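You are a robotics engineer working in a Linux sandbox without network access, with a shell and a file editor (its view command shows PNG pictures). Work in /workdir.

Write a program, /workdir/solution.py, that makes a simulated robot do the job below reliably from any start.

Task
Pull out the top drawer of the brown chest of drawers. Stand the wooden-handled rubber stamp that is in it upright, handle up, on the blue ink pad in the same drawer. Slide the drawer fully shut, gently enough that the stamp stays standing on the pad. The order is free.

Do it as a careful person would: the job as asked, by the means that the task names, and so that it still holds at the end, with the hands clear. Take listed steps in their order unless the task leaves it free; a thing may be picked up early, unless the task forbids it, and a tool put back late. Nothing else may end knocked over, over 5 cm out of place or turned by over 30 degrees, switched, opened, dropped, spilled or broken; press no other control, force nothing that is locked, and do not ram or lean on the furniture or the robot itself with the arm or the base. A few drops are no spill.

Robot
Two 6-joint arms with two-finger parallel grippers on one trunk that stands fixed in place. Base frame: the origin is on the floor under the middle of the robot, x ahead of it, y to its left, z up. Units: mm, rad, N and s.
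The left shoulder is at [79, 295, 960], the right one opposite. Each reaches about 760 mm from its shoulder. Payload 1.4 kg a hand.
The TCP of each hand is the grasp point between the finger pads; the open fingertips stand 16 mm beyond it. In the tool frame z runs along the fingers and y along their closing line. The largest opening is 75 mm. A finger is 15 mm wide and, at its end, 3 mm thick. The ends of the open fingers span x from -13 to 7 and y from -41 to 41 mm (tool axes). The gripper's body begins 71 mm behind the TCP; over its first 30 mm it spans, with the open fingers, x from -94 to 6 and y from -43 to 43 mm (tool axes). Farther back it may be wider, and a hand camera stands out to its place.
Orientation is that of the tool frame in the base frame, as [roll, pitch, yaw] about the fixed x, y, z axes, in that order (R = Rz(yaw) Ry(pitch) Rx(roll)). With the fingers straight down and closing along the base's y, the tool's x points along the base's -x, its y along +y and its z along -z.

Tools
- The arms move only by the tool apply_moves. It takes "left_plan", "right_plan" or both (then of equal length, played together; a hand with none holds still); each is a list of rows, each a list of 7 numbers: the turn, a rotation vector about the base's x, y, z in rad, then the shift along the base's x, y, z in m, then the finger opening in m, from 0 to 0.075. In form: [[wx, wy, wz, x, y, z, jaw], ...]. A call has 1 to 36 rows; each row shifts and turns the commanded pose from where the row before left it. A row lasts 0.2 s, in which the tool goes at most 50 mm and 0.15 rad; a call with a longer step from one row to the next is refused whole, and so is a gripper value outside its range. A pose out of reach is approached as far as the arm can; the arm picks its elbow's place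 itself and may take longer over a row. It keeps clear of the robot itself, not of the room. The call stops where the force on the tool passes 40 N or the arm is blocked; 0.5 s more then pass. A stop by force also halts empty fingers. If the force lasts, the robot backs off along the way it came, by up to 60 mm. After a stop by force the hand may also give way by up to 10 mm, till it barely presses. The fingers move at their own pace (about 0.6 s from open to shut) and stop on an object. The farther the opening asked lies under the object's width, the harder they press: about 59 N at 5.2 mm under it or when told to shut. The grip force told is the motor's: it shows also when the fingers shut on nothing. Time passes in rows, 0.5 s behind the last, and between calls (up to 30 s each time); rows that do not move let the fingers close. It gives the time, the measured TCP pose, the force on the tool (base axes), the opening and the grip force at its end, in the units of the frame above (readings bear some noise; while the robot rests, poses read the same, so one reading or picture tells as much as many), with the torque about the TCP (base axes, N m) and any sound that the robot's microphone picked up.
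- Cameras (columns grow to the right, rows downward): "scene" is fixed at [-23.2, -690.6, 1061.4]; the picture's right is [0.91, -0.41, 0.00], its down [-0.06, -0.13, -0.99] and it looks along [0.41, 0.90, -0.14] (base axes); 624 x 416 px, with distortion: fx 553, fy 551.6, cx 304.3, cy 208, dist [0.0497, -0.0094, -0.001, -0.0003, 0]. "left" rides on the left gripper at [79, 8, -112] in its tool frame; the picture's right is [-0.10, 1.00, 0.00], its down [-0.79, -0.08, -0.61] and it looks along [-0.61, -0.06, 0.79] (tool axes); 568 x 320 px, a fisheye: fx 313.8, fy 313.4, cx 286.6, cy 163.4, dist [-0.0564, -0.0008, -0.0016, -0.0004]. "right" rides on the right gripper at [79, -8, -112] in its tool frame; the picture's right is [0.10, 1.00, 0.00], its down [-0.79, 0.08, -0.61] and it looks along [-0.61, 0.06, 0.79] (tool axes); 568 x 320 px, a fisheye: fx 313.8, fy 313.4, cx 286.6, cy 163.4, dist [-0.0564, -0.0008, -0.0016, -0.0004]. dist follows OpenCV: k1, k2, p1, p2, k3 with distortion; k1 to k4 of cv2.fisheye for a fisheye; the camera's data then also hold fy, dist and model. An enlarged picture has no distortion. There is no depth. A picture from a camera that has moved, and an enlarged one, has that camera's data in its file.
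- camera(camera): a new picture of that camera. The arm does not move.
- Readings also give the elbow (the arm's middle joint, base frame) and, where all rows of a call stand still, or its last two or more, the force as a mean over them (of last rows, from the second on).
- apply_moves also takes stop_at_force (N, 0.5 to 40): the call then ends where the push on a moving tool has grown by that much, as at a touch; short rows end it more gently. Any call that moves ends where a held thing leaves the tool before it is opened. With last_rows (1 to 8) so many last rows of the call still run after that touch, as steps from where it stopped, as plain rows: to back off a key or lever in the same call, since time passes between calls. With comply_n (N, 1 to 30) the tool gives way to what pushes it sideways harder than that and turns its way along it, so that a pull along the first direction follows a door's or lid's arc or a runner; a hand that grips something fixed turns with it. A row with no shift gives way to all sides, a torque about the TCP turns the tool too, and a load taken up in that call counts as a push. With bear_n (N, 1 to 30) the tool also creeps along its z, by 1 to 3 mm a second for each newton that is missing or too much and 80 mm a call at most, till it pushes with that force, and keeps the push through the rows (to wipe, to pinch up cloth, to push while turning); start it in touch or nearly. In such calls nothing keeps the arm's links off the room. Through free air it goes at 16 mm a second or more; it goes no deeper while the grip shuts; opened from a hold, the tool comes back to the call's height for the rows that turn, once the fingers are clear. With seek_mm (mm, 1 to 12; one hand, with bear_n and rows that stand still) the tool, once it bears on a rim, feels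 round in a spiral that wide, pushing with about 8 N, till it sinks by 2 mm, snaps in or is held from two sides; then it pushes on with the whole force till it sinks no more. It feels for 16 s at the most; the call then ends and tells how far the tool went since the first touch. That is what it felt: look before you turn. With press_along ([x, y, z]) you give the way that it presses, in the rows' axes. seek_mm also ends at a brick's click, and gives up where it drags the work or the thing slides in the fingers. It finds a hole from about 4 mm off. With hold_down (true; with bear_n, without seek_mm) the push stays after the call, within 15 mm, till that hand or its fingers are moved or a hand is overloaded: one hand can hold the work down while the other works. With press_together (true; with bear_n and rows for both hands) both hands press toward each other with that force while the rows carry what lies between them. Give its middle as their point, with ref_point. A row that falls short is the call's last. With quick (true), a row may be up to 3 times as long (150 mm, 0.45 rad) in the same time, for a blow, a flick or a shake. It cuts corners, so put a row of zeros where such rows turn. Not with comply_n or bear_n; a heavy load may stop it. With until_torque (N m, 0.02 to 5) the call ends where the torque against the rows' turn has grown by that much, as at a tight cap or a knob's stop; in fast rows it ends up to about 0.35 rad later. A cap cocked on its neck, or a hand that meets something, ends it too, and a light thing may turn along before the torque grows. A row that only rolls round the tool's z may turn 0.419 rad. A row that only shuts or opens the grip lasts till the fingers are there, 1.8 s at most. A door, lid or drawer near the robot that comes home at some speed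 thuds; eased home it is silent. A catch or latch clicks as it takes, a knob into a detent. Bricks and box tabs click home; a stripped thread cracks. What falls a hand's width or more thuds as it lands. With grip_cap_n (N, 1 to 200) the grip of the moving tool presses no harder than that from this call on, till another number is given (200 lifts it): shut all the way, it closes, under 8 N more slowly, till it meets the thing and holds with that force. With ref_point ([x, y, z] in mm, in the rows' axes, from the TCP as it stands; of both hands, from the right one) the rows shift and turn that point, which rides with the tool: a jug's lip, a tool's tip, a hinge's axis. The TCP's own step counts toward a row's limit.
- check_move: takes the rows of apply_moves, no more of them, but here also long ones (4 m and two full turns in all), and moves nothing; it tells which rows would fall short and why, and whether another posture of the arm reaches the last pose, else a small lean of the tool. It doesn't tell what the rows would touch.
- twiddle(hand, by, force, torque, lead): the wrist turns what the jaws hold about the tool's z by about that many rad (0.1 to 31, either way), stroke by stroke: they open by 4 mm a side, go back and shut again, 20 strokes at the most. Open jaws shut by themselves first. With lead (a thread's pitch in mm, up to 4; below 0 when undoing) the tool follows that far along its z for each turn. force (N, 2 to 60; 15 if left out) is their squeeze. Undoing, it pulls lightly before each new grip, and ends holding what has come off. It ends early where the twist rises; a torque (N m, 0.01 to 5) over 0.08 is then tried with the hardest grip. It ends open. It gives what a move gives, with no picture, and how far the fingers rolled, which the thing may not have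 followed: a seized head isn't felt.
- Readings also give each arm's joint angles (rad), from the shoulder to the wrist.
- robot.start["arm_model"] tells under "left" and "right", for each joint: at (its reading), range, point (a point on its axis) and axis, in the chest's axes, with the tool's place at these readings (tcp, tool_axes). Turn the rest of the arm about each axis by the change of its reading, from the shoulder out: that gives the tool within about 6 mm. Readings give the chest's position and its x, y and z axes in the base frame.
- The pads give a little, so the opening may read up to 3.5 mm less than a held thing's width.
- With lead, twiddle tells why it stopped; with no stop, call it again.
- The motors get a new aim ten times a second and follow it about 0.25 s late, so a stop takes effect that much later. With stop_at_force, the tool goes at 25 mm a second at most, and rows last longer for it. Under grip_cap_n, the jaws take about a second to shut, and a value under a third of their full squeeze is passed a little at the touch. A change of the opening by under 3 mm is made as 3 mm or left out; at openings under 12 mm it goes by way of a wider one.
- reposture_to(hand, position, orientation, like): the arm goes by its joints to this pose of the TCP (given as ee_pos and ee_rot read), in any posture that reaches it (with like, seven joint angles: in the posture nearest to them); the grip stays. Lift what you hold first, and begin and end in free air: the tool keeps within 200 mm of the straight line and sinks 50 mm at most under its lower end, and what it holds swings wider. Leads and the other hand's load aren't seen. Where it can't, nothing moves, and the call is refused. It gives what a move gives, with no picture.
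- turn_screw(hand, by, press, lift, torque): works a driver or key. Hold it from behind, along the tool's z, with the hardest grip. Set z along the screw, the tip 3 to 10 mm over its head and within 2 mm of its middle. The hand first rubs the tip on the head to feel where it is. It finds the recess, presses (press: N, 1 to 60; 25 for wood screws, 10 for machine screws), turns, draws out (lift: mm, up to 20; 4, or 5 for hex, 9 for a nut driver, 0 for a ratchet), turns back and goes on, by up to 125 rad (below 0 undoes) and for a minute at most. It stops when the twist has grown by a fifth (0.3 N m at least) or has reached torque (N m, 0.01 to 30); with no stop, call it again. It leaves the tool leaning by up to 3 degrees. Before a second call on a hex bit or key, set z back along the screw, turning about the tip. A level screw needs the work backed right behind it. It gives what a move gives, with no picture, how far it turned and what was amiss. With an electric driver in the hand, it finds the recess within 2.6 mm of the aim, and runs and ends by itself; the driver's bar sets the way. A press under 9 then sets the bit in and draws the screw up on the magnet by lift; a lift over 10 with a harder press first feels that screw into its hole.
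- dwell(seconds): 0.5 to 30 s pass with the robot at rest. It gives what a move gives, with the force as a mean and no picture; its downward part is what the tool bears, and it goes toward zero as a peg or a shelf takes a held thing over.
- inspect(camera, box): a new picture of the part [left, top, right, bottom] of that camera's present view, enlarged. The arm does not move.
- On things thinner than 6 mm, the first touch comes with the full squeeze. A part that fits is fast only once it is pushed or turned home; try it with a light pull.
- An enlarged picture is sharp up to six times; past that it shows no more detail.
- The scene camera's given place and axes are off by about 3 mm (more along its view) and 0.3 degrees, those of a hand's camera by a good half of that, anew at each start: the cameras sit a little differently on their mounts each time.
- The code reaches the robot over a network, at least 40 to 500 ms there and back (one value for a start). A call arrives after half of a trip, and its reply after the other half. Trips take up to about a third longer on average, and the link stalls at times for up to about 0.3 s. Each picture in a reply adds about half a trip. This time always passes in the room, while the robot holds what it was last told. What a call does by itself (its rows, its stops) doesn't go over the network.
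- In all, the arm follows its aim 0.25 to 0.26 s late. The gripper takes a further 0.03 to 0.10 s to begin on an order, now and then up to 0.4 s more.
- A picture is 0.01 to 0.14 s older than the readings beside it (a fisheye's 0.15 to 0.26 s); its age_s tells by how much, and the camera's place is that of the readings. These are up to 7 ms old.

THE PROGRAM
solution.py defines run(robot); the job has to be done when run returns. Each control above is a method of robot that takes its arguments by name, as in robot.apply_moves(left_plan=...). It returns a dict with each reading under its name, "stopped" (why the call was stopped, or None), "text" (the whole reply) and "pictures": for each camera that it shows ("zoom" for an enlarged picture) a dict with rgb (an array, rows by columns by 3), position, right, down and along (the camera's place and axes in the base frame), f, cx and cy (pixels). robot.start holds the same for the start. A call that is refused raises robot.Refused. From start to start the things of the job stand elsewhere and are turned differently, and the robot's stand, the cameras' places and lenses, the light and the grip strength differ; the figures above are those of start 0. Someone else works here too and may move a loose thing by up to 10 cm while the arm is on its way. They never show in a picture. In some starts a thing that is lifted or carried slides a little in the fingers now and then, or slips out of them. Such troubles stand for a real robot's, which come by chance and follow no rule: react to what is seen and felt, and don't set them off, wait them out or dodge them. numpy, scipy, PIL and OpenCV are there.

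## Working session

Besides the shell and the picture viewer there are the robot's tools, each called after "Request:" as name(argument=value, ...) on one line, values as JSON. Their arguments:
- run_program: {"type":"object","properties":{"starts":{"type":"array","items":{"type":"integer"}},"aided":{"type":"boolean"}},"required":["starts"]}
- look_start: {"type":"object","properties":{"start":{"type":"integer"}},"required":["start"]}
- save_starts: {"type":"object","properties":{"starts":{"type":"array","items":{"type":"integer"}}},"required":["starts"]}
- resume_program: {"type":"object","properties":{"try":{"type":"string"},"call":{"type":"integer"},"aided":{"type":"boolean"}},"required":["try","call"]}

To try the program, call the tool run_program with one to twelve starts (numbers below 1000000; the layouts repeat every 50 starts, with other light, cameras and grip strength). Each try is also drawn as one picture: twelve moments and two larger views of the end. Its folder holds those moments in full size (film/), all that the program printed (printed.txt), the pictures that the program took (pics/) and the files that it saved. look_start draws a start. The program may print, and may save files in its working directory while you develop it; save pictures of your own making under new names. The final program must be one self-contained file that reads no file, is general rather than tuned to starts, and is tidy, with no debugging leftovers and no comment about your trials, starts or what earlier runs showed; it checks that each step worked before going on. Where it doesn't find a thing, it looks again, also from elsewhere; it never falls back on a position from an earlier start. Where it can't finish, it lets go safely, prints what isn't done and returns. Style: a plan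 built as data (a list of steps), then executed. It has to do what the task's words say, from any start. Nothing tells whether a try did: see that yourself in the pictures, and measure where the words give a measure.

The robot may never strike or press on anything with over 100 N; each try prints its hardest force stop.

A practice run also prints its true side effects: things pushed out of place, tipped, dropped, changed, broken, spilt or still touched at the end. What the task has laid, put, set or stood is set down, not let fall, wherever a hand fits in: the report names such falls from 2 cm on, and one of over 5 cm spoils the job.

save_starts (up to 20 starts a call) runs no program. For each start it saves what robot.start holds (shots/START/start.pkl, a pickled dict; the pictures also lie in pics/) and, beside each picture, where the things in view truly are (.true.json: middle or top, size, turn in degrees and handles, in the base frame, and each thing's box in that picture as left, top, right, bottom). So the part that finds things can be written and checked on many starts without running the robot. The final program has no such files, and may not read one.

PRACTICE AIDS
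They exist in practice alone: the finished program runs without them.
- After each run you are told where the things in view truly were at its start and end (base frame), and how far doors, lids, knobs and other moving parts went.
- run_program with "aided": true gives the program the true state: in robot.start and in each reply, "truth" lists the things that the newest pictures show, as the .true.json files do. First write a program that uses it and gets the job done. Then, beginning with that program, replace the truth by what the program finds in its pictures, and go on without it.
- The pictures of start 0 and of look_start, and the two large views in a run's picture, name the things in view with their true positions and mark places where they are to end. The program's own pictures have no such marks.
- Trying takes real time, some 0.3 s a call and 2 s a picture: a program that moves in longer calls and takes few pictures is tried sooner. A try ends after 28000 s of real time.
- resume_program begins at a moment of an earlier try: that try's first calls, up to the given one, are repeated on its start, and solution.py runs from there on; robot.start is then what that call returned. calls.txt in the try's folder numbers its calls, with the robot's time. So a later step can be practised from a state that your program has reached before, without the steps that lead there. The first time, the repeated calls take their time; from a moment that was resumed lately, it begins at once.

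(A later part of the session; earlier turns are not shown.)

```bash
cd /workdir/dev && cat p2_view.py p2b_things.py p2b_stub.py
```

```text
# ---------------------------------------------------------------- pictures

# Corners of a finger (y counts from its inner face) and of the gripper's body, in the tool frame.
FINGER_CORNERS = np.array([[(x, y, z) for x in xs for y in (0, thick)] for xs, thick, z in
                           [((7, -8), 3, 16), ((7, -42), 12, -20), ((8, -100), 26, -55),
                            ((8, -100), 26, -70)]], float)
BODY_CORNERS = np.array(list(product((8, -98), (-50, 50), (-62, -101))), float)


class View:
    """A picture and the camera that took it."""

    def __init__(self, picture):
        self.rgb = picture["rgb"]
        self.place = np.array(picture["position"], float)
        self.axes = rotmat(rotvec(np.transpose([picture[k] for k in ("right", "down", "along")])))
        self.focal = np.array([picture["f"], picture.get("fy", picture["f"])])
        self.centre = np.array([picture["cx"], picture["cy"]])
        self.fisheye = picture.get("model") == "fisheye"
        self.distortion = np.array(picture.get("dist", np.zeros(5)), float)

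    def pixels(self, points):
        """Where points of the base frame lie in the picture."""
        local = (points - self.place) @ self.axes
        off_axis = norm(local[..., :2]) + 1e-9
        angle = np.minimum(np.arctan2(off_axis, local[..., 2]), 1.4)
        if self.fisheye:
            radius = angle * np.polyval([*self.distortion[3::-1], 1], angle ** 2)
        else:
            radius = np.tan(np.minimum(angle, 0.9))
            radius = radius * np.polyval([*self.distortion[1::-1], 1], radius ** 2)
        return local[..., :2] * (radius / off_axis)[..., None] * self.focal + self.centre

    def rays(self, pixels):
        """Unit directions, in the base frame, of these pixels."""
        undistort = cv2.fisheye.undistortPoints if self.fisheye else cv2.undistortPoints
        flat = (np.reshape(pixels, (-1, 1, 2)) - self.centre) / self.focal
        flat = undistort(flat, np.eye(3), self.distortion).reshape(np.shape(pixels))
        return unit(np.concatenate([flat, np.ones_like(flat[..., :1])], -1)) @ self.axes.T

    def at_height(self, pixels, z):
        rays = self.rays(pixels)
        return self.place + rays * (z - self.place[2]) / rays[..., 2:]

    def lookup(self, image, points):
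        """The image's values at points of the base frame; zero outside the picture."""
        column, row = np.moveaxis(np.rint(self.pixels(points)).astype(int), -1, 0)
        height, width = image.shape
        inside = (column >= 0) & (column < width) & (row >= 0) & (row < height)
        return image[row.clip(0, height - 1), column.clip(0, width - 1)] * inside


class HandView(View):
    """A hand camera's picture; `free` marks the pixels that the gripper leaves uncovered."""

    def __init__(self, picture, tcp, rot, jaw):
        super().__init__(picture)
        self.tcp, self.rot = tcp, rot
        parts = [np.vstack(pair) + [0, jaw / 2, 0] for pair in zip(FINGER_CORNERS, FINGER_CORNERS[1:])]
        covered = np.zeros(self.rgb.shape[:2], np.uint8)
        for corners in parts + [part * [1, -1, 1] for part in parts] + [BODY_CORNERS]:
            edges = np.vstack([np.linspace(a, b, 6) for a, b in combinations(corners, 2)])
            outline = cv2.convexHull(np.rint(self.pixels(tcp + edges @ rot.T)).astype(np.int32))
            cv2.fillConvexPoly(covered, outline, 1)
        self.free = cv2.dilate(covered, np.ones((7, 7), np.uint8)) == 0

    @property
    def mount(self):
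        return (self.place - self.tcp) @ self.rot

    def would_show(self, tcps, rots, points):
        """Which of the points this camera would have in sight from other tool poses."""
        in_tool = (points - tcps[:, None]) @ rots
        return self.lookup(self.free, self.tcp + in_tool @ self.rot.T)


def free_range(eyes, rays, boxes):
    """How far each ray goes from its eye before it meets a box."""
    ranges = np.full(rays.shape[:-1], 1e4)
    for box in np.array(boxes, float):
        low, high = (box[::2] - eyes) / (rays + 1e-9), (box[1::2] - eyes) / (rays + 1e-9)
        entry = np.minimum(low, high).max(-1).clip(0)
        ranges = np.where(entry < np.maximum(low, high).min(-1), np.minimum(ranges, entry), ranges)
    return ranges


def grow(mask, by):
    """The mask, wider by so many pixels all round (narrower below zero)."""
    disc = cv2.getStructuringElement(cv2.MORPH_ELLIPSE, (2 * abs(by) + 1,) * 2)
    return (cv2.dilate if by > 0 else cv2.erode)(mask.astype(np.uint8), disc) > 0


# ---------------------------------------------------------------- the things in the drawer

HEAD_Z, HEAD_SIZE = 66.0, 29.0
FELT_Z = FLOOR_Z + 13.5
INSIDE = [(INNER_U, depth, -INNER_V, INNER_V, FLOOR_Z, top) for depth, top in ((300, 885), (500, 850))]


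@dataclass(frozen=True)
class Pose:
    """The middle of the stamp's head or of the pad's felt, and its axes (x along the long side)."""
    place: np.ndarray
    rot: np.ndarray

    @property
    def yaw(self):
        return np.arctan2(self.rot[1, 0], self.rot[0, 0])

    def carry(self, points):
        return self.place + np.asarray(points) @ self.rot.T


def slab(length, width, *heights):
    return np.array(list(product((-length / 2, 0, length / 2), (-width / 2, 0, width / 2), heights)))


def lathed(*profile):
    ring = turn(2, np.arange(16) * np.pi / 8)[..., 0]
    return np.vstack([radius * ring + height * UP for height, radius in profile])


class Shape:
    """Convex parts of one colour, and `vague` ones that may show others, such as a label."""

    def __init__(self, plain, vague=(), origin=0.0):
        self.points = np.vstack([*vague, *plain]) - origin * UP
        self.cuts = np.cumsum([len(part) for part in (*vague, *plain)])[:-1]
        self.values = [1] * len(vague) + [2] * len(plain)

    def draw(self, pixels, size):
        """The silhouette for these pixels of its points: 2 on plain parts, 1 on vague ones."""
        mask = np.zeros(size, np.uint8)
        for part, value in zip(np.split(np.rint(16 * pixels).astype(np.int32), self.cuts), self.values):
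            cv2.fillConvexPoly(mask, cv2.convexHull(part), value, shift=4)
        return mask


STAMP = Shape([slab(62, 30, 18), lathed((18, 9), (29, 6.5)), lathed((29, 6.5), (47, 7.7)),
               lathed((47, 7.7), (61, 15), (73, 13.8), (78, 4.5))], [slab(62, 30, 4, 18)], HEAD_Z)
FELT = Shape([slab(102, 64, 0)])


@dataclass(frozen=True)
class Fit:
    """A fitted pose, how well its silhouette matches, and the share of it that is in sight."""
    pose: Pose
    match: float
    shown: float
    cost: float


class Sight:
    """What a hand camera shows of the open drawer, as maps from -1 (no) over 0 (hidden) to 1 (yes)."""

    def __init__(self, view, chest, stamp=None):
        self.view, self.chest = view, chest
        height, width = view.free.shape
        grid = np.stack(np.meshgrid(np.arange(1.5, width, 4), np.arange(1.5, height, 4)), -1)
        eye, rays = chest.from_base(view.place), view.rays(grid) @ chest.axes
        ranges = free_range(eye, rays, chest.obstacles())
        inside = box_gaps(eye + rays * ranges[..., None], chest.drawn_out(INSIDE)) < 1
        inside, near = cv2.resize(inside.astype(np.uint8), (width, height)), np.zeros_like(view.free)
        if stamp:
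            clear = cv2.resize(ranges, (width, height)) > norm(stamp.place - view.place) - 10
            near = grow(self.outline(STAMP, stamp), 25) & grow(clear, -10)
        self.sure = (grow(inside, -10) | near) & view.free
        self.maybe = (grow(inside, 20) | near) & view.free
        lining = self.sure & ~near
        if lining.sum() < 2000:
            raise Trouble("the camera does not look into the drawer")

        soft = cv2.GaussianBlur(view.rgb.astype(np.float32), (0, 0), 1)
        logs = np.log(soft + 8)
        lit = lining & (logs[..., 1] > np.percentile(logs[lining, 1], 90) - 0.1)
        red, green, blue = cv2.split(logs - np.median(logs[lit], axis=0))
        self.logs = red, green, blue
        warm = red - 0.6 * green - 0.4 * blue
        self.warm = warm = warm - shadow_tint(warm, -green, lining)
        self.yellow = (2 * green - red - blue > 0.3) & self.maybe
        self.felt = self.known(blue - red, 0.17, 0.4)
        self.wood = self.known(warm, 0.055, 0.35) * ~grow(self.yellow, 2)
        self.wood[(self.wood < 0) & (self.felt < 0) & (green < DARK)] = 0
        slope = norm(np.dstack([cv2.Sobel(soft, -1, *order) for order in ((1, 0), (0, 1))])) / 8
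        ridge = slope / np.maximum(cv2.dilate(slope, np.ones((5, 5))), 2.5 + 0.02 * soft[..., 1])
        self.edges = (ridge ** 2 - 0.3) * self.maybe

    def known(self, value, least, share):
        """Where the value passes both `least` and a share of its nearby peak."""
        limit = np.maximum(least, share * cv2.dilate(cv2.blur(value, (3, 3)), np.ones((7, 7))))
        score = (2 * (value / limit - 1)).clip(-1, 1)
        return np.where(self.sure, score, score.clip(0) * self.maybe).astype(np.float32)

    def outline(self, shape, pose):
        return shape.draw(self.view.pixels(pose.carry(shape.points)), self.view.free.shape) > 0

    def blobs(self, score, height, areas):
        """Pixels of the largest patches whose area, at that height, lies in the range (in mm2)."""
        count, labels = cv2.connectedComponents(grow((score > 0) & self.sure, 2).astype(np.uint8))
        found = []
        for label in range(1, count):
            pixels = np.argwhere((labels == label) & (score > 0))[:, ::-1].astype(float)
            span = self.view.at_height(pixels.mean(0), height) - self.view.place
            area = len(pixels) * min(norm(span), 800) ** 2 / self.view.focal.prod()
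            if len(pixels) > 25 and areas[0] < area < areas[1]:
                found.append((area, pixels))
        return [pixels for _, pixels in sorted(found, key=lambda blob: -blob[0])[:3]]

    def centred(self, shape, rot, height, pixels):
        """A pose near this height that puts the shape's silhouette over the pixels."""
        view, reaches = self.view, np.arange(100, 800, 4.0)
        pose = Pose(view.place + 250 * view.rays(pixels.mean(0)), rot)
        for _ in range(3):
            own = np.argwhere(self.outline(shape, pose) & self.sure)[:, ::-1]
            if not len(own):
                break
            ray = view.rays(view.pixels(pose.place) + pixels.mean(0) - own.mean(0))
            by_size = norm(pose.place - view.place) * np.sqrt(0.8 * len(own) / len(pixels))
            misfit = np.hypot((view.place[2] + reaches * ray[2] - height) / 8, np.log(reaches / by_size) / 0.2)
            pose = Pose(view.place + reaches[misfit.argmin()] * ray, rot)
        return pose

    def matched(self, shape, score, pose, reach):
        """The pose, shifted across the line of sight by up to `reach` mm to cover the most of a map."""
        view, distance = self.view, norm(pose.place - self.view.place)
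        by = int(reach * view.focal[0] / distance)
        gains = np.pad(np.where(score > 0, score, PEN * score), by)
        cover = cv2.matchTemplate(gains, self.outline(shape, pose).astype(np.float32), cv2.TM_CCORR)
        shift = np.subtract(cv2.minMaxLoc(cover)[3], by)
        return replace(pose, place=view.place + distance * view.rays(view.pixels(pose.place) + shift))

    def fit(self, shape, score, start, prior, tries=600):
        """Fit a shape's silhouette to a map and to the edges; `prior` gives a pose's errors."""
        view = self.view
        pixels = view.pixels(start.carry(shape.points))
        extent = np.ptp(pixels, axis=0).max()
        side, zoom = int(1.6 * extent) + 20, 200 / extent
        corner = np.rint((pixels.min(0) + pixels.max(0) - side) / 2)
        shift = np.c_[zoom * np.eye(2), zoom * (0.5 - corner) - 0.5]
        window, edges = (cv2.warpAffine(image, shift, (int(side * zoom),) * 2) for image in (score, self.edges))
        gains, losses = window.clip(0) / (120 * zoom), PEN * window.clip(None, 0) / (120 * zoom)
        sight = unit(start.place - view.place)
        across = unit(np.cross(sight, view.axes[:, 1]))
        steps = np.array([across, np.cross(sight, across), 3 * sight]) * norm(start.place - view.place) / 60

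        def pose_for(x):
            return Pose(start.place + x[:3] @ steps, rotmat(x[3:] * [0.05, 0.05, 0.2]) @ start.rot)

        def draw(pose):
            return shape.draw((view.pixels(pose.carry(shape.points)) - corner + 0.5) * zoom - 0.5, window.shape)

        def cost(x, sharpness):
            pose = pose_for(x)
            mask = draw(pose)
            rim = (cv2.erode(mask, None) == 0) * mask
            return (np.square(prior(pose)).sum() / 2 - total(gains, mask) - total(losses, mask >> 1)
                    - sharpness * total(edges, rim))

        x = np.zeros(6)
        for size, sharpness in ((1, 0), (0.8, SH), (-0.4, SH)):
            x = minimize(cost, x, (sharpness,), "Nelder-Mead", options=dict(
                initial_simplex=x + size * np.eye(7, 6, -1), maxfev=tries // 3, xatol=0.03, fatol=0.02)).x
        mask = draw(pose_for(x))
        hits, misses = (window[mask > 0] > 0).sum(), (window[mask > 1] < 0).sum()
        strays = (window[grow(mask, 25) & (mask == 0)] > 0).sum()
        return Fit(pose_for(x), hits / (hits + misses + strays + 1), (window[mask > 0] != 0).mean(), cost(x, SH))

    def level(self, height, up=UP, play=4.0, wobble=0.045):
        """The prior for a thing that rests at this height, with this axis of its own upward."""
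        def errors(pose):
            doubt = np.hypot(play, 0.04 * norm((pose.place - self.view.tcp)[:2]))
            return np.r_[(pose.place[2] - height) / doubt, (pose.rot @ up - UP) / wobble]
        return errors

PEN, SH, DARK = 0.35, 0.04, -1.5


def total(image, mask):
    return cv2.mean(image, mask)[0] * cv2.countNonZero(mask)


def shadow_tint(tint, darkness, lining):
    """The tint of the drawer's white lining, which grows with the depth of the shadow on it."""
    tints, depths = tint[lining], darkness[lining]
    curve = np.minimum(0.2 * darkness, 0.14)
    for depth in np.arange(0.1, 1.5, 0.1):
        alike = np.sort(tints[abs(depths - depth) < 0.08])
        if len(alike) > 2000:
            curve = np.maximum(curve, alike[-2000] * (darkness / depth).clip(None, 1))
    return curve.clip(0).astype(np.float32)


def search(sight, shape, score, height, areas):
    fits = []
    for pixels in sight.blobs(score, height - 30 * (shape is STAMP), areas):
        starts = [sight.centred(shape, turn(2, yaw), height, pixels) for yaw in np.arange(4) * np.pi / 4]
        rough = min((sight.fit(shape, score, start, sight.level(height), 150) for start in starts), key=lambda fit: fit.cost)
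        fits.append(sight.fit(shape, score, rough.pose, sight.level(height)))
    return max(fits, key=lambda fit: fit.match * min(fit.shown, 0.7), default=None)


def refine(sight, shape, score, guess, prior, reach=25):
    return sight.fit(shape, score, sight.matched(shape, score, guess, reach), prior)


def gripped(guess, rot):
    """The prior for a stamp that was held so in a tool of this orientation, and may have slid."""
    def errors(pose):
        slides = np.r_[(pose.place - guess.place) @ rot / [4, 1.5, 4],
                       rotvec(pose.rot @ guess.rot.T) @ rot / [0.07, 0.14, 0.1]]
        return 2 * np.sqrt(np.log1p(slides ** 2 / 4))
    return errors


def felt_map(sight, stamp):
    hiding = grow(sight.outline(STAMP, stamp) | sight.outline(STAMP, replace(stamp, place=stamp.carry(-4 * UP))), 3)
    return sight.felt * ~hiding


HEAD_Z, HEAD_SIZE = 66.0, 29.0
FELT_Z = FLOOR_Z + 13.5


@dataclass(frozen=True)
class Pose:
    """The middle of the stamp's head or of the pad's felt, and its axes; x runs along the long side."""
    place: np.ndarray
    rot: np.ndarray

    @property
    def yaw(self):
        return np.arctan2(self.rot[1, 0], self.rot[0, 0])


GRASPS = Pose(np.array([-3.0, 0, 0]), np.swapaxes(attitudes(range(0, 360, 10), range(-40, 61, 10)), 1, 2))

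def truth_of(name):
    return next((t for t in LOG[-1][1]['truth'] if t['name'] == name), None)
def find_stamp(view, chest):
    t = truth_of('size stamp')
    if t:
        if t['tilt'] > 3: print('TILT', t)
        return Pose(np.r_[t['centre'][:2], t['foot_top_z'][0] + HEAD_Z], turn(2, np.radians(t['yaw'])))
def find_pad(view, chest):
    t = truth_of('ink pad')
    if t:
        R = turn(2, np.radians(t['yaw'])); return Pose(np.r_[t['centre'][:2], FELT_Z] + R @ [0, -36, 0], R)
def find_held_stamp(view, guess):
    print('HELD', truth_of('size stamp'))
    return guess
def find_clutter(views, chest, pad):
    for e in LOG[::-1]:
        for t in e[1].get('truth', []):
            if t['name'] == 'tape measure':
                u, v, _ = chest.from_base(np.array(t['centre'])); return [(u - 38, u + 38, v - 38, v + 38, FLOOR_Z, 838)]
    return []
```

```bash
cd /workdir/dev && cat p3_job.py dbg0.py x5.py
```

```text
# ---------------------------------------------------------------- the job

CARRY_Z = FLOOR_Z + HEAD_Z + 30
GRASP_JAW, BACK_OFF = 66.0, 55.0
HEAD_IN_TOOL = np.array([-3.0, 0, 0])


@dataclass(frozen=True)
class Hold:
    """A way to take the drawer: the tool's pose with the drawer shut, and how it gets there."""
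    kind: str
    arm: Arm
    tcp: np.ndarray
    rot: np.ndarray
    approach: np.ndarray
    width: float
    drawback: float

    @property
    def jaw(self):
        return OPEN if self.width else 0.0


@dataclass(frozen=True)
class Move:
    """A way to move the stamp: its pose in the tool frame, where it goes, and the joints' path."""
    arm: Arm
    grasp: Pose
    goal: Pose
    onto_pad: bool
    path: np.ndarray


def tool_for(stamp, grasp):
    """The TCP and orientation of a tool that holds the stamp so; either may be many poses."""
    rot = stamp.rot @ np.swapaxes(grasp.rot, -1, -2)
    return stamp.place - rot @ grasp.place, rot


class Job:
    def __init__(self, robot):
        self.robot, self.readings = robot, robot.start
        self.rng = np.random.default_rng(0)
        self.chest = self.stamp = self.pad = self.held = None
        self.clutter, self.clicked = [], False
        self.arms = [Arm(self, hand) for hand in SHOULDERS]

    def call(self, name, **arguments):
        try:
            reply = getattr(self.robot, name)(**arguments)
        except self.robot.Refused as refusal:
            raise Trouble(f"the robot refused a call ({refusal})") from refusal
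        if "left_ee_pos" in reply:
            self.readings = reply
        self.clicked |= "click" in str(reply.get("heard"))
        return reply

    def obstacles(self, with_stamp=True):
        boxes = self.chest.obstacles() + self.clutter
        if with_stamp and self.stamp and not self.held:
            u, v, z = self.chest.from_base(self.stamp.place)
            boxes.append((u - 16, u + 16, v - 16, v + 16, FLOOR_Z, z + 13))
        return boxes

    # ------------------------------------------------------------ the drawer

    def holds(self, shutting):
        """The drawer can be taken by the rim of its front, pulled by a knob or pushed."""
        chest = self.chest
        for arm in self.arms:
            for v, tilt in product(range(-280, 281, 40), (0, 20)):
                for rot in chest.axes @ attitudes([-90, 90], [tilt]):
                    yield Hold("rim", arm, chest.to_base([(FACE_U + INNER_U) / 2, v, 892]), rot,
                               70 * UP, INNER_U - FACE_U, abs(tilt) / 2)
            for rot in chest.axes @ attitudes([0], [64, 74]):
                if shutting:
                    for v, z in product((-300, -120, -60, 0, 60, 120, 300), (830, 860, 890)):
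                        yield Hold("face", arm, chest.to_base([FACE_U - 16, v, z]), rot,
                                   -35 * chest.inward, 0, -40)
                else:
                    for v in (KNOB_V, -KNOB_V):
                        yield Hold("knob", arm, chest.to_base([2, v, KNOB_ROWS[0] - 2]), rot,
                                   -55 * chest.inward, KNOB_SIZE, 0)

    def best_hold(self, target):
        """The hold that takes the drawer farthest toward `target`, and how far that is."""
        chest = self.chest
        outs = np.linspace(chest.out, target, 25)
        push = np.sign(chest.out - target) * chest.inward
        options = []
        for hold in self.holds(target < chest.out):
            arm, tcps = hold.arm, hold.tcp - outs[:, None] * chest.inward
            ways_in = tcps + np.outer([0, 0.5, 1], hold.approach)[:, None]
            if arm.ease(ways_in[:, 0], hold.rot, jaw=hold.jaw).min() < (2 if hold.width else -4):
                continue
            room = arm.ease(ways_in, hold.rot, CARCASS + SURROUNDINGS, hold.jaw).min(0)
            q = joints_for(arm.hand, tcps, hold.rot)
            strained = q + 24 * springiness(arm.hand, q, push)[0]
            count = np.cumprod((room > 5) & (joint_room(strained) > 0)
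                               & (arm.clearance(strained, [], hold.width) > -8)).sum()
            if count > 1:
                merit = (abs(outs[count - 1] - chest.out) + min(room[:count].min(), 25)
                         - hold.drawback - 2 * abs(q[0] - arm.joints).max())
                options.append((merit, hold, outs[count - 1]))
        if not options:
            return None, chest.out
        return max(options, key=lambda option: option[0])[1:]

    def take_drawer(self, hold):
        """Bring the hand to its hold. Gives the TCP's place with the drawer shut."""
        arm, drawn = hold.arm, self.chest.out * self.chest.inward
        tcp = hold.tcp - drawn
        arm.jaw = hold.jaw
        arm.travel(tcp + hold.approach, hold.rot)
        arm.settle(3)
        if hold.kind == "knob":
            self.look(arm)
        arm.glide(tcp, step=8)
        if hold.kind == "face":
            return hold.tcp
        arm.settle(4)
        if abs(arm.grip(0) - hold.width) > 6:
            raise Trouble("the fingers missed the drawer")
        return arm.pose[0] + drawn

    def slide(self, hold, origin, stop, force):
        """Slide the drawer, leading the soft joints by `force`. Gives the force that it took."""
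        arm, inward = hold.arm, self.chest.inward
        sign = 1 if stop > self.chest.out else -1
        outs = np.linspace(self.chest.out, stop, 4)[1:]
        q = joints_for(arm.hand, origin - outs[:, None] * inward, hold.rot)
        lead, give = springiness(arm.hand, q, -sign * inward)
        try:
            arm.command(q + force * lead, step=8)
        finally:
            self.chest = replace(self.chest, out=(origin - arm.pose[0]) @ inward)
        return force + sign * (stop - self.chest.out) / give[-1]

    def slide_to(self, hold, origin, target):
        """Slide in stretches. Gives the force that the drawer slides with."""
        sign, force = np.sign(target - self.chest.out), 9.0
        while sign * (target - self.chest.out) > 6:
            if force > 32:
                raise Trouble("the drawer does not slide")
            stretch = min(abs(target - self.chest.out), 50, 2.5 * (36 - force))
            force = self.slide(hold, origin, self.chest.out + sign * stretch, force)
        return force

    def press_home(self, hold, origin, force):
        """Push harder by small steps until the catch has taken and the drawer no longer follows."""
        self.clicked = False
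        while force < 36 and self.chest.out > -30:
            before = self.chest.out
            force = self.slide(hold, origin, before, force + 2)
            push = -hold.arm.read("force") @ self.chest.inward
            if self.clicked and (push > 24 or before - self.chest.out < 2):
                return
        raise Trouble("the drawer's catch did not take")

    def move_drawer(self, target):
        for _ in range(4):
            hold, reach = self.best_hold(target)
            if hold is None or abs(reach - self.chest.out) < 15:
                return
            print('hold', hold.kind, hold.arm.hand, self.chest.from_base(hold.tcp), hold.rot[:, 2], reach)
            arm = hold.arm
            origin = self.take_drawer(hold)
            self.stamp = self.pad = None
            self.clutter = []
            force = self.slide_to(hold, origin, max(reach, 14))
            if reach == 0:
                self.press_home(hold, origin, force)
            arm.relax()
            self.chest = replace(self.chest, out=(origin - arm.pose[0]) @ self.chest.inward if reach else 0)
            arm.grip(hold.jaw)
            arm.glide(arm.pose[0] + hold.approach, hold.rot, step=20)

    # ------------------------------------------------------------ looking

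    def look(self, arm):
        reply = self.call("camera", camera=arm.hand)
        return HandView(reply["pictures"][arm.hand], *arm.pose, float(arm.read("grip_width")))

    def look_at(self, points, aims, distances, worth=1.0, steep=0.0):
        """Take a picture from where the most points are in sight. Gives it and which they are."""
        chest, options = self.chest, []
        rots = attitudes(range(-135, 136, 15), (-35, -20, -5, 10, 25, 40))
        sights = np.array([-0.34, 0, 0.94]) * np.array(distances)[:, None]
        for arm in self.arms:
            camera = arm.camera
            tcps = aims[:, None, None] - np.einsum("rij,dj->dri", rots, sights + camera.mount)
            poses = np.broadcast_to(rots, tcps.shape + (3,))
            ok = arm.ease(tcps, poses) > 15
            tcps, poses = tcps[ok], poses[ok]
            eyes = tcps + poses @ camera.mount
            lines = (points - eyes[:, None]) @ chest.axes
            shown = camera.would_show(tcps, poses, points) & (
                free_range(chest.from_base(eyes)[:, None], unit(lines), chest.obstacles()) > norm(lines))
            effort = abs(joints_for(arm.hand, tcps, poses) - arm.joints).max(-1)
            spans = eyes - points.mean(0)
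            merit = ((shown * worth).mean(-1) * (1 - 0.08 * effort)
                     * (300 * abs(spans[:, 2]) / norm(spans) ** 2) ** steep)
            options += zip(merit, [arm] * len(merit), tcps, poses, shown)
        if not options:
            raise Trouble("no hand can look there")
        _, arm, tcp, rot, shown = max(options, key=lambda option: option[0])
        arm.jaw = OPEN
        arm.travel(tcp, rot)
        return self.look(arm), shown

    def look_closely(self, place):
        ring = place + 75 * turn(2, np.arange(12) * np.pi / 6)[..., 0]
        points = np.vstack([ring, (ring + place) / 2])
        return self.look_at(points, points[::2], (220, 280, 340), steep=0.25)[0]

    def survey(self):
        """Find the stamp, the pad and what else lies in the open drawer."""
        chest, views = self.chest, []
        cells = chest.to_base([(u - chest.out, v, FLOOR_Z + 20) for v in range(-315, 316, 35)
                               for u in range(80, int(chest.out) + 110, 35)])
        worth = np.ones(len(cells))
        self.stamp = self.pad = None
        while not (self.stamp and self.pad and len(views) > 1):
            if len(views) == 7:
                raise Trouble(f"the {'pad' if self.stamp else 'stamp'} is nowhere in sight")
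            view, shown = self.look_at(cells, cells[::7], (300, 380), worth)
            views.append(view)
            worth = worth * np.where(shown, 0.1, 1)
            self.stamp = self.stamp or find_stamp(view, chest)
            self.pad = self.pad or find_pad(view, chest)
        self.clutter = find_clutter(views, chest, self.pad)
        self.pad = find_pad(self.look_closely(self.pad.place), chest)
        self.stamp = find_stamp(self.look_closely(self.stamp.place - 30 * self.stamp.rot[:, 2]), chest)

    # ------------------------------------------------------------ planning the stamp's moves

    def grasp_room(self, arm, stamp, grasp):
        """Spare room for taking or leaving the stamp with each of these grasps."""
        tcps, rots = tool_for(stamp, grasp)
        boxes = self.obstacles(with_stamp=False)
        room = arm.ease(tcps, rots, boxes, GRASP_JAW).clip(None, 30)
        for shift in ((CARRY_Z - stamp.place[2]) * UP, -BACK_OFF * rots[..., 2]):
            ok = room > 0
            room[ok] = np.minimum(room[ok], arm.ease((tcps + shift)[ok], rots[ok], boxes, GRASP_JAW))
        return room

    def pad_goals(self):
        """Poses of the stamp on the pad, each with its drawback."""
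        return [(40 * abs(askew), Pose(self.pad.place + HEAD_Z * UP, turn(2, self.pad.yaw + askew + flip)))
                for askew, flip in product((0, -0.17, 0.17, -0.34, 0.34), (0, np.pi))]

    def floor_goals(self):
        """Poses on the drawer's floor from which the stamp is easier to take to the pad."""
        chest, pad = self.chest, self.pad
        spots = chest.to_base([(u - chest.out, v, FLOOR_Z + HEAD_Z) for v in range(-250, 251, 50)
                               for u in range(115, int(chest.out), 40)])
        spots = spots[(box_gaps(chest.from_base(spots), self.clutter) > 55)
                      & (abs((spots - pad.place) @ pad.rot) > [105, 158, np.inf]).any(1)]
        onward = np.zeros(len(spots))
        for arm in self.arms:
            room = self.grasp_room(arm, Pose(pad.place + HEAD_Z * UP, pad.rot), GRASPS)
            grasps = replace(GRASPS, rot=GRASPS.rot[room > 0])
            for i, spot in enumerate(spots):
                both = np.minimum(room[room > 0], self.grasp_room(arm, Pose(spot, pad.rot), grasps))
                onward[i] = max(onward[i], both.max(initial=0))
        merit = onward - 0.02 * norm(spots - pad.place)
        return [(20 * abs(half_turns(askew)) - merit[i], Pose(spots[i], turn(2, pad.yaw + askew)))
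                for i in np.argsort(-merit)[:8] if onward[i] > 0 for askew in np.arange(12) * np.pi / 6]

    def carry_path(self, arm, grasp, start, goal, need):
        """The joints' path for a low carry that keeps the arm and the stamp clear, if there is one."""
        boxes = self.obstacles(with_stamp=False)
        ends = np.array([np.r_[start.place[:2], CARRY_Z], np.r_[goal.place[:2], CARRY_Z]])
        short = rotvec(goal.rot @ start.rot.T) + 1e-9
        for spin, detour in product((short, short - 2 * np.pi * unit(short)), (0, -50, 50, -100, 100)):
            count = int(max((norm(ends[1] - ends[0]) + 2 * abs(detour)) / 12, norm(spin) / 0.08)) + 2
            share = np.linspace(0, 1, count)[:, None]
            heads = ends[0] + share * (ends[1] - ends[0]) + np.sin(np.pi * share) * detour * self.chest.inward
            tcps, rots = tool_for(Pose(heads, rotmat(share * spin) @ start.rot), grasp)
            gaps = box_gaps(self.chest.from_base(heads - 35 * UP), [box for box in boxes if box[5] > FLOOR_Z])
            if (gaps.min() > min(45, gaps[0] - 1, gaps[-1] - 1)
                    and arm.ease(tcps, rots, boxes, HEAD_SIZE).min() > need):
                return joints_for(arm.hand, tcps, rots)
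        return None

    def best_move(self):
        """The best move onto the pad, else to a better place on the floor."""
        stamp, takes = self.stamp, []
        if self.held:
            grasp = self.held.grasp
            takes.append((self.held.arm, replace(grasp, rot=grasp.rot[None]), np.array([30.0])))
        else:
            for arm in self.arms:
                room = self.grasp_room(arm, stamp, GRASPS)
                takes.append((arm, replace(GRASPS, rot=GRASPS.rot[room > 0]), room[room > 0]))
        for goals in (self.pad_goals, self.floor_goals):
            options = []
            for (drawback, goal), (arm, grasps, room) in product(goals(), takes):
                both = np.minimum(room, self.grasp_room(arm, goal, grasps))
                effort = abs(joints_for(arm.hand, *tool_for(stamp, grasps)) - arm.joints).max(-1)
                slant = np.degrees(np.arccos(-grasps.rot[:, 2, 2]))
                merit = (both - drawback - 2 * effort - 0.15 * slant - 0.3 * (slant - 35).clip(0)
                         - 2 * norm(rotvec(goal.rot @ stamp.rot.T)))
                options += [(merit[i], both[i], arm, replace(grasps, rot=grasps.rot[i]), goal)
                            for i in np.flatnonzero(both > 0)]
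            for merit, room, arm, grasp, goal in sorted(options, key=lambda option: -option[0])[:100]:
                path = self.carry_path(arm, grasp, stamp, goal, 0.7 * min(room, 15))
                if path is not None:
                    print('move', arm.hand, 'pad' if goals == self.pad_goals else 'floor', 'merit', round(merit), 'room', round(room), 'z', tool_for(stamp, grasp)[1][:, 2], tool_for(goal, grasp)[1][:, 2], self.chest.from_base(goal.place), round(np.degrees(half_turns(goal.yaw - self.pad.yaw))))
                    return Move(arm, grasp, goal, goals == self.pad_goals, path)
        raise Trouble("no hand can take the stamp to the pad")

    # ------------------------------------------------------------ moving the stamp

    def take_stamp(self, move):
        arm = move.arm
        tcp, rot = tool_for(self.stamp, move.grasp)
        arm.jaw = GRASP_JAW
        arm.travel(tcp - BACK_OFF * rot[:, 2], rot)
        arm.settle(3)
        for leeway in (25, 12, 8, 8):
            expected, self.stamp = self.stamp, find_stamp(self.look(arm), self.chest)
            if not self.stamp or norm(self.stamp.place - expected.place) > leeway:
                raise Trouble("the stamp is not where it was")
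            tcp = self.stamp.place - rot @ move.grasp.place
            if norm(tcp - arm.pose[0]) < 3:
                break
            arm.glide(tcp, rot, step=8)
            arm.settle()
        if abs(arm.grip(0) - HEAD_SIZE) > 5:
            raise Trouble("the fingers missed the stamp's head")
        tcp, rot = arm.pose
        self.held = replace(move, grasp=Pose(move.grasp.place, rot.T @ self.stamp.rot))
        arm.glide(tcp + (CARRY_Z - self.stamp.place[2]) * UP, step=6)
        self.check_held(self.look(arm))

    def check_held(self, view):
        tcp, rot = self.held.arm.pose
        grasp = self.held.grasp
        self.stamp = find_held_stamp(view, Pose(tcp + rot @ grasp.place, rot @ grasp.rot))
        self.held = replace(self.held, grasp=Pose((self.stamp.place - tcp) @ rot, rot.T @ self.stamp.rot))

    def put_stamp(self):
        arm = self.held.arm
        for _ in range(3):
            move = self.best_move()
            arm.trace(np.vstack([arm.joints, move.path]))
            arm.settle()
            view = self.look(arm)
            self.check_held(view)
            expected, self.pad = self.pad, find_pad(view, self.chest) or self.pad
            if norm(self.pad.place - expected.place) < 4 or not move.onto_pad:
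                break
        goal = Pose(self.pad.place + HEAD_Z * UP, move.goal.rot) if move.onto_pad else move.goal
        tcp, rot = tool_for(goal, self.held.grasp)
        arm.glide(tcp + 8 * UP, rot, step=4)
        arm.settle()
        self.look(arm)
        for depth in (6, 12, 18):
            arm.glide(tcp - depth * UP, rot, step=3)
            if arm.pose[0][2] - (tcp[2] - depth) > 3:
                break
        self.look(arm)
        arm.relax()
        arm.grip(GRASP_JAW)
        self.held, self.stamp = None, goal
        arm.glide(arm.pose[0] - BACK_OFF * rot[:, 2], step=10)
        view = self.look(arm)
        self.stamp = find_stamp(view, self.chest)
        self.pad = find_pad(view, self.chest) or self.pad
        return move.onto_pad


import builtins, pickle, time, traceback
np.set_printoptions(precision=1, suppress=True, linewidth=170)
_out = open('out.txt', 'w')
def print(*a, **k):
    builtins.print(*a, file=_out, flush=True)
LOG = []
_call = Job.call
def call(self, name, **kw):
    r = _call(self, name, **kw)
    import inspect
    tag = '/'.join(f.function for f in inspect.stack()[1:5])
    LOG.append((tag, r, dict(hand=[h for h in SHOULDERS if h + '_plan' in kw], chest=self.chest and (self.chest.x, self.chest.y, self.chest.yaw, self.chest.out),
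        stamp=self.stamp and (self.stamp.place, self.stamp.rot), pad=self.pad and (self.pad.place, self.pad.rot), held=self.held and (self.held.grasp.place, self.held.grasp.rot))))
    if name == 'apply_moves':
        a = [a for a in self.arms if a.hand + '_plan' in kw][0]
        g = linkage(a.hand, a.goal)
        print(f"  {len(LOG)} t={r['clock']:.0f} {a.hand[0]} {tag[8:]} n={len(kw[a.hand + '_plan'])} at", a.pose[0], 'off', a.pose[0] - g[0], np.degrees(rotvec(a.pose[1] @ g[1].T)), 'F', a.read('force'), 'w', a.read('grip_width'), r['stopped'] or '', [(k, r[k]) for k in r if 'reach' in k or 'sound' in k or 'hear' in k] or '')
    else:
        print(f"  {len(LOG)} {name} {tag}", [(t['name'][:8], t.get('now', t['centre'])) for t in r.get('truth', []) if t['name'] in ('top chest drawer', 'size stamp', 'ink pad')])
    return r
Job.call = call
def true_chest(truth):
    H = np.array([t for t in truth if t['name'] == 'top chest drawer'][0]['handles']); v = H[0] - H[1]
    return Chest(*H.mean(0)[:2], np.arctan2(-v[0], v[1]))
def run(robot):
    job = Job(robot)
    try:
        job.chest = true_chest(robot.start['truth'])
        job.move_drawer(job.chest.free_travel())
        for k in range(4):
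            try:
                if not (job.stamp and job.pad): job.survey()
                c = job.chest
                print('LAYOUT', c, c.from_base(job.stamp.place), np.degrees(job.stamp.yaw), c.from_base(job.pad.place), np.degrees(job.pad.yaw), job.clutter)
                job.take_stamp(job.best_move())
                if job.put_stamp(): break
            except Trouble as e:
                print('TROUBLE', e)
                if 'no hand' in str(e): break
                for a in job.arms:
                    if a.jaw < 70:
                        a.grip(GRASP_JAW); a.glide(a.pose[0] - 40 * a.pose[1][:, 2])
                job.held = job.stamp = None
        print('RESULT', (job.stamp.place - job.pad.place) @ job.pad.rot, np.degrees(half_turns(job.stamp.yaw - job.pad.yaw)))
    except Exception:
        print(traceback.format_exc())
    try:
        job.move_drawer(0)
        for a in job.arms: a.park()
    except Exception:
        print(traceback.format_exc())
    finally:
        pickle.dump(LOG, open('log.pkl', 'wb'))
```

```bash
cd /workdir/dev && cat lib.py data.py knob.py t13.py t20.py t23.py t24.py t21.py; cat layouts.json | head -c 2000; ls ../runs ../shots; ls ../runs/016* | head -40; cat ../shots/0/pics/000_scene.true.json
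```

```text
import pickle,sys,glob,json,time
src=''.join(open('/workdir/dev/'+f).read() for f in ('p1_core.py','p2_view.py','p2b_things.py'))
exec(src)
from PIL import Image
np.set_printoptions(precision=2,suppress=True,linewidth=170)
def pose(r,h): return np.array(r[h+'_ee_pos']),Rotation.from_euler('xyz',r[h+'_ee_rot']).as_matrix()
from lib import *
def load(pattern):
    out=[]
    for f in sorted(glob.glob(f'/workdir/runs/{pattern}/log.pkl')):
        L=pickle.load(open(f,'rb'))
        for i,e in enumerate(L):
            tag,r=e[:2]
            if 'left_ee_pos' in r: m=r
            for h,p in r.get('pictures',{}).items():
                if h in SHOULDERS and len(e)>2 and e[2]['chest'] and tag.startswith('look') and 'drawer' not in tag:
                    tr={t['name']:t for t in r.get('truth',[])}
                    out.append(dict(id=f.split('/')[-2].replace('start','')+f':{i+1}',view=HandView(p,*pose(m,h),m[h+'_grip_width']),chest=Chest(*e[2]['chest']),truth=tr,jaw=m[h+'_grip_width'],hand=h,tag=tag,e=e[2]))
    return out
def sheet(ims,nc,name='m',labels=None,flip=True,scale=1):
    h,w=ims[0].shape[:2]; h,w=int(h*scale),int(w*scale); W=np.zeros((h*((len(ims)+nc-1)//nc),w*nc,3),np.uint8)
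    for j,im in enumerate(ims):
        if im.ndim==2: im=np.dstack([im]*3)
        im=cv2.resize(np.ascontiguousarray(im[::-1,::-1] if flip else im),(w,h),interpolation=cv2.INTER_AREA if scale<1 else cv2.INTER_LINEAR)
        if labels: cv2.putText(im,labels[j],(3,12),0,0.42,(255,0,0),1)
        W[(j//nc)*h:(j//nc+1)*h,(j%nc)*w:(j%nc+1)*w]=im
    Image.fromarray(W).save(f'/workdir/pics/{name}.png')
from camlib import *
def knob_blobs(rgb):
    logs=np.log(rgb.astype('f4')+6)
    red=logs[...,0]-logs[...,1]; blue=logs[...,2]
    H,W=red.shape; found=[]
    for r in (3.5,4.5,6,8,10.5,14,18):
        disc=np.zeros((2*int(r)+3,)*2,'f4'); yy,xx=np.indices(disc.shape)-(int(r)+1)
        disc=np.clip(r+.5-np.hypot(xx,yy),0,1).astype('f4'); disc/=disc.sum()
        def ring(img):
            soft=cv2.GaussianBlur(img,(0,0),0.3*r)
            return np.sort([cv2.warpAffine(soft,np.array([[1,0,1.7*r*np.cos(a)],[0,1,1.7*r*np.sin(a)]]),(W,H),borderMode=cv2.BORDER_REPLICATE) for a in np.arange(12)*np.pi/6],0)
        wood=ring(red)[2]; pale=wood-cv2.filter2D(red,-1,disc)
        bright=cv2.filter2D(blue,-1,disc)-ring(blue)[8]
        score=np.where((wood>0.1)&(pale>0.04)&(bright>0.1),pale+0.25*bright,0).astype('f4')
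        peak=(score==cv2.dilate(score,np.ones((5,5))))&(score>0.12)
        found+=[(score[y,x]*r**0.25,x,y,r) for y,x in zip(*np.nonzero(peak))]
    out=[]
    for s,x,y,r in sorted(found,reverse=True):
        if all(np.hypot(x-a,y-b)>1.5*(r+c) for a,b,c in out): out.append((x,y,r))
    return out,None
import pickle,time,sys
exec(open('/workdir/solution.py').read().replace("open('out.txt', 'w')","sys.stdout"))
LAY={0:((585,0,0),(103,-146,-48),(212,28,-155)),1:((635,-50,0),(89,137,-162),(257,216,136)),2:((635,0,0),(136,10,-175),(188,178,-28)),3:((585,-50,0),(251,99,52),(257,230,-11)),4:((590,-590,-45),(175,18,-73),(344,187,-175)),5:((591,-96,-45),(353,-80,-80),(276,117,143)),6:((585,-100,0),(148,-183,84),(131,168,13)),7:((585,0,0),(107,-55,102),(200,169,-70)),8:((535,-50,0),(166,14,-133),(229,163,68)),9:((635,0,0),(161,68,115),(170,249,163)),10:((585,-100,0),(261,-91,-105),(122,30,-174)),11:((585,-50,0),(168,57,105),(204,196,-19)),12:((635,0,0),(121,80,169),(151,212,1)),13:((535,-100,0),(206,-39,158),(253,190,75)),14:((535,0,0),(233,-170,-54),(204,62,154)),16:((535,0,0),(113,82,42),(234,200,-92)),18:((590,-95,-45),(266,-83,154),(303,103,43))}
class R: pass
for i,(c,s,p) in LAY.items():
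    r=R(); r.start=pickle.load(open(f'/workdir/shots/{i}/start.pkl','rb'))
    job=Job(r); ch=Chest(c[0],c[1],np.radians(c[2])); job.chest=ch=replace(ch,out=ch.free_travel()-8)
    job.stamp=Pose(ch.to_base([s[0]-ch.out,s[1],835]),turn(2,np.radians(s[2]+c[2])))
    Rp=turn(2,np.radians(p[2]+c[2])); job.pad=Pose(ch.to_base([p[0]-ch.out,p[1],FELT_Z])+Rp@[0,-36,0],Rp)
    t=time.time(); print(i,ch.from_base(job.stamp.place),ch.from_base(job.pad.place))
    try: job.best_move()
    except Trouble as e: print('   ',e)
print(time.time()-t)
from data import *
import data
D=[d for d in load('016_*') if 'take_stamp' in d['tag'] and d['jaw']>60]
def edge(im,m,c): im[cv2.morphologyEx(m,cv2.MORPH_GRADIENT,np.ones((2,2)))>0]=c
def crop(S,shape,pose,side=170,z=1.6):
    c=S.view.pixels(pose.carry(shape.points)); c=np.rint((c.min(0)+c.max(0)-side)/2)
    M=np.c_[z*np.eye(2),z*(0.5-c)-0.5]; n=int(side*z)
    im=cv2.warpAffine(S.view.rgb,M,(n,n),flags=cv2.INTER_CUBIC); im=(255*(im/255)**.7).astype('u1')
    m=shape.draw((S.view.pixels(pose.carry(shape.points))-c+.5)*z-.5,(n,n)).clip(0,1); r=(m-cv2.erode(m,None))>0; yy,xx=np.indices(r.shape); im[r&((xx+yy)%4<2)]=(0,255,0)
    return im
if __name__=='__main__':
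  ims=[];labs=[];rng=np.random.default_rng(0)
  for d in D:
    t=time.time(); T=d['truth']['size stamp']; g=Pose(*d['e']['stamp'])
    try: S=Sight(d['view'],d['chest'],g)
    except Trouble: continue
    f=refine(S,STAMP,S.wood,Pose(g.place+rng.normal(size=3)*[6,6,0],turn(2,g.yaw+rng.normal()*.1)),S.level(835))
    if f:
        print(d['id'],f"{f.match:.2f} {f.shown:.2f}",(f.pose.place-g.place)@d['view'].rot,f"yaw {np.degrees(half_turns(f.pose.yaw-g.yaw)):.0f} tilt",np.degrees(f.pose.rot[:2,2]),round(time.time()-t,1))
        ims.append(crop(S,STAMP,f.pose)); labs.append(d['id'])
    else: print(d['id'],None)
  sheet(ims,7,labels=labs)
from t20 import *
D=[d for d in load('016_*') if 'put_stamp' in d['tag']]
ims=[];labs=[];rng=np.random.default_rng(0);prev=None
for d in D:
    v=d['view']; e=d['e']; T=d['truth']['size stamp']; P=d['truth'].get('ink pad')
    g=Pose(v.tcp+v.rot@e['held'][0],v.rot@e['held'][1]) if e['held'] else Pose(*e['stamp'])
    try: S=Sight(v,d['chest'],g)
    except Trouble: continue
    f=refine(S,STAMP,S.wood,g,gripped(g,v.rot),10) if e['held'] else refine(S,STAMP,S.wood,g,S.level(g.place[2]))
    gp=Pose(*e['pad']); p=refine(S,FELT,felt_map(S,f.pose),gp,S.level(FELT_Z),30)
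    o=f"{d['id']:10} {'H' if e['held'] else '-'} S {f.match:.2f} {f.shown:.2f} P {p.match:.2f} {p.shown:.2f}"
    if P:
        R=turn(2,np.radians(P['yaw'])); true=(T['centre']-np.r_[P['centre'][:2],FELT_Z])@R+[0,36,0]
        est=(f.pose.carry([0,0,-27])-p.pose.place)@p.pose.rot
        o+=f" err {est-true} yaw {np.degrees(half_turns(f.pose.yaw-p.pose.yaw-np.radians(T['yaw']-P['yaw']))):.0f} tilt {np.degrees(np.arccos(f.pose.rot[:,2]@p.pose.rot[:,2])):.1f} / {T['tilt']}  head {(f.pose.place-v.tcp)@v.rot}"
    print(o)
    if d['id'].split(':')[0]!=prev or not e['held']:
        im=crop(S,STAMP,f.pose,240,1.1); c=S.view.pixels(f.pose.carry(STAMP.points)); c=np.rint((c.min(0)+c.max(0)-240)/2)
        m=FELT.draw((v.pixels(p.pose.carry(FELT.points))-c+.5)*1.1-.5,im.shape[:2]).clip(0,1); im[(m-cv2.erode(m,None))>0]=(255,0,0)
        ims.append(im); labs.append(d['id'])
    prev=d['id'].split(':')[0]
sheet(ims,7,labels=labs)
from t20 import *
D=[d for d in load('01[46]_*') if 'survey' in d['tag'] or d['tag'].startswith('look/run') and d['jaw']>70]
for d in D:
    v=d['view']; T=d['truth'].get('size stamp'); P=d['truth'].get('ink pad'); t=time.time()
    S=Sight(v,d['chest'])
    f=search(S,STAMP,S.wood,835,(250,9000)); p=search(S,FELT,felt_map(S,f.pose) if f and f.match>.6 else S.felt,FELT_Z,(400,12000))
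    o=f"{d['id']:10} {'C' if 'closely' in d['tag'] else ' '}"
    def vis(c): return 'v' if v.lookup(S.sure,np.array(c)) else '-'
    o+=f" S{vis(T['centre']) if T else ' '} "+(f"{f.match:.2f} {f.shown:.2f} "+(f"{np.rint(f.pose.carry([0,0,-27])-T['centre'])} {np.degrees(half_turns(f.pose.yaw-np.radians(T['yaw']))):.0f}" if T else 'FALSE') if f else 'none'); o=o.ljust(52)
    if P: c=np.r_[P['centre'][:2],FELT_Z]+turn(2,np.radians(P['yaw']))@[0,-36,0]
    o+=f" P{vis(c) if P else ' '} "+(f"{p.match:.2f} {p.shown:.2f} "+(f"{np.rint(p.pose.place-c)} {np.degrees(half_turns(p.pose.yaw-np.radians(P['yaw']))):.0f}" if P else 'FALSE') if p else 'none')
    print(o.replace('. ',' ').replace('.]',']'))
from data import *
D={d['id']:d for d in load('01[46]_*')}
ims=[];labs=[]
for k in sys.argv[1:]:
    d=D[k]; g=d['e'].get('stamp'); g=g and Pose(*g)
    ims.append(d['view'].rgb); labs+=[k,'']
    try:
        S=Sight(d['view'],d['chest'],g)
        m=(S.warm*600+80).clip(0,255).astype('u1'); im=np.dstack([m]*3); im[S.wood>0,2]=0; im[S.felt>0]=(0,100,255); im[~S.sure,0]//=2; im[~S.maybe]=(0,0,60)
    except Trouble: im=ims[-1]*0
    ims.append(im)
sheet(ims,4,labels=labs,scale=.8)
{"0": {"chest": [585.0, 0.0, 0], "size stamp": [103, -146, -48, 0], "ink pad": [212, 28, -155, 0], "tape measure": [143, -281, -70, 1]}, "4": {"chest": [590.0, -590.0, -45], "size stamp": [175, 18, -73, 0], "ink pad": [344, 187, -175, 0], "tape measure": [267, -250, -70, 1]}, "8": {"chest": [535.0, -50.0, 0], "size stamp": [166, 14, -133, 0], "ink pad": [229, 163, 68, 0], "tape measure": [143, -108, -70, 1]}, "3": {"chest": [585.0, -50.0, 0]}, "13": {"chest": [534.0, -100.0, 0], "size stamp": [206, -39, 158, 0], "tape measure": [268, -250, -70, 1], "ink pad": [253, 190, 75, 0]}, "5": {"chest": [591.0, -96.0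, -45]}, "1": {"chest": [635.0, -50.0, 0], "size stamp": [89, 137, -162, 0], "ink pad": [257, 216, 136, 0], "tape measure": [144, -90, -70, 1]}, "10": {"chest": [585.0, -100.0, 0], "size stamp": [261, -91, -105, 0], "ink pad": [122, 30, -174, 0], "tape measure": [184, -250, -70, 1]}, "11": {"chest": [585.0, -50.0, 0], "size stamp": [168, 57, 105, 0], "ink pad": [204, 196, -19, 0], "tape measure": [144, -99, -70, 1]}, "12": {"chest": [635.0, 0.0, 0]}, "14": {"chest": [535.0, 0.0, 0], "size stamp": [233, -170, -54, 0], "ink pad": [204, 62, 154, 0], "tape measure": [315, -250, -70, 1]}, "15": {"chest": [635.0, -51.0, 0]}, "16": {"chest": [535.0, 0.0, 0], "size stamp": [113, 82, 42, 0], "ink pad": [234, 200, -92, 0], "tape measure": [143, -137, -70, 1]}, "18": {"chest": [590.0, -95.0, -45], "size stamp": [266, -83, 154, 0], "ink pad": [303, 103, 43, 0], "tape measure": [177, -250, -70, 1]}, "2": {"chest": [635.0, 0.0, 0]}, "6": {"chest": [585.0, -100.0, 0], "size stamp": [148, -183, 84, 0], "ink pad": [131, 168, 13, 0], "tape measure": [143, -303, -70, 1]}, "7": {"chest": [585.0, 0.0, 0], "size stamp": [107, -55, 102, 0], "ink pad": [200, 169, -70, 0], "tape measure": [194, -250, -70, 1]}, "9": {"chest": [635.0, 0.0, 0]}}../runs:
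002_start1
004_start0
005_start0
005_start4
005_start8
006_start3
007_start13
007_start5
008_start1
008_start10
008_start11
008_start12
008_start14
008_start15
008_start16
008_start18
008_start2
008_start6
008_start7
008_start9
009_start5
010_start12
011_start12
012_start0
012_start13
012_start4
013_start0
013_start1
013_start13
013_start4
013_start5
013_start8
014_start0
014_start10
014_start13
014_start14
014_start2
014_start3
014_start6
014_start7
014_start8
014_start9
015_start3
015_start9
016_start15
016_start17
016_start19
016_start20
016_start21
016_start22
016_start23
016_start24
016_start51
016_start53
016_start60
016_start63

../shots:
0
1
10
11
12
13
14
15
16
17
18
19
2
20
21
22
23
24
25
26
27
28
29
3
4
5
6
7
8
9
../runs/016_start15:
calls.txt
film
film.png
log.pkl
out.txt
pics
printed.txt
solution.py

../runs/016_start17:
calls.txt
film
film.png
log.pkl
out.txt
pics
printed.txt
solution.py

../runs/016_start19:
calls.txt
film
film.png
log.pkl
out.txt
pics
printed.txt
solution.py

../runs/016_start20:
calls.txt
film
film.png
log.pkl
out.txt
pics
printed.txt
solution.py

{"time_s": 0.0, "things": [{"name": "top chest drawer", "centre": [755.0, 0.0, 810.0], "handles": [[585.0, 201.0, 831.0], [585.0, -201.0, 831.0]], "moves": "slides", "axis": [-1.0, 0.0, 0.0], "now": 0.0, "shut_open": [0.0, 343.0], "box": [361, 189, 626, 392]}, {"name": "heel strap", "centre": [650.0, 190.0, 1015.0], "handles": [[666.0, 210.0, 1016.0]], "moves": "turns", "axis": [0.0, 0.0, 1.0], "pivot": [670.0, 165.0, 1009.0], "now": 0.0, "shut_open": [0.0, 150.0], "box": [423, 145, 450, 159]}, {"name": "heel strap", "centre": [650.0, 280.0, 1015.0], "handles": [[666.0, 259.0, 1016.0]], "moves": "turns", "axis": [0.0, 0.0, -1.0], "pivot": [670.0, 304.0, 1009.0], "now": 0.0, "shut_open": [0.0, 150.0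], "box": [397, 144, 425, 156]}, {"name": "left finished sandal", "centre": [701.0, 191.0, 991.0], "size": [153.0, 73.0, 82.0], "yaw": 0.0, "tilt": 0, "foot_top_z": [950.0, 1032.0], "box": [419, 145, 490, 186]}, {"name": "right finished sandal", "centre": [701.0, 279.0, 991.0], "size": [153.0, 73.0, 82.0], "yaw": 0.0, "tilt": 0, "foot_top_z": [950.0, 1032.0], "box": [393, 144, 447, 182]}]}
```

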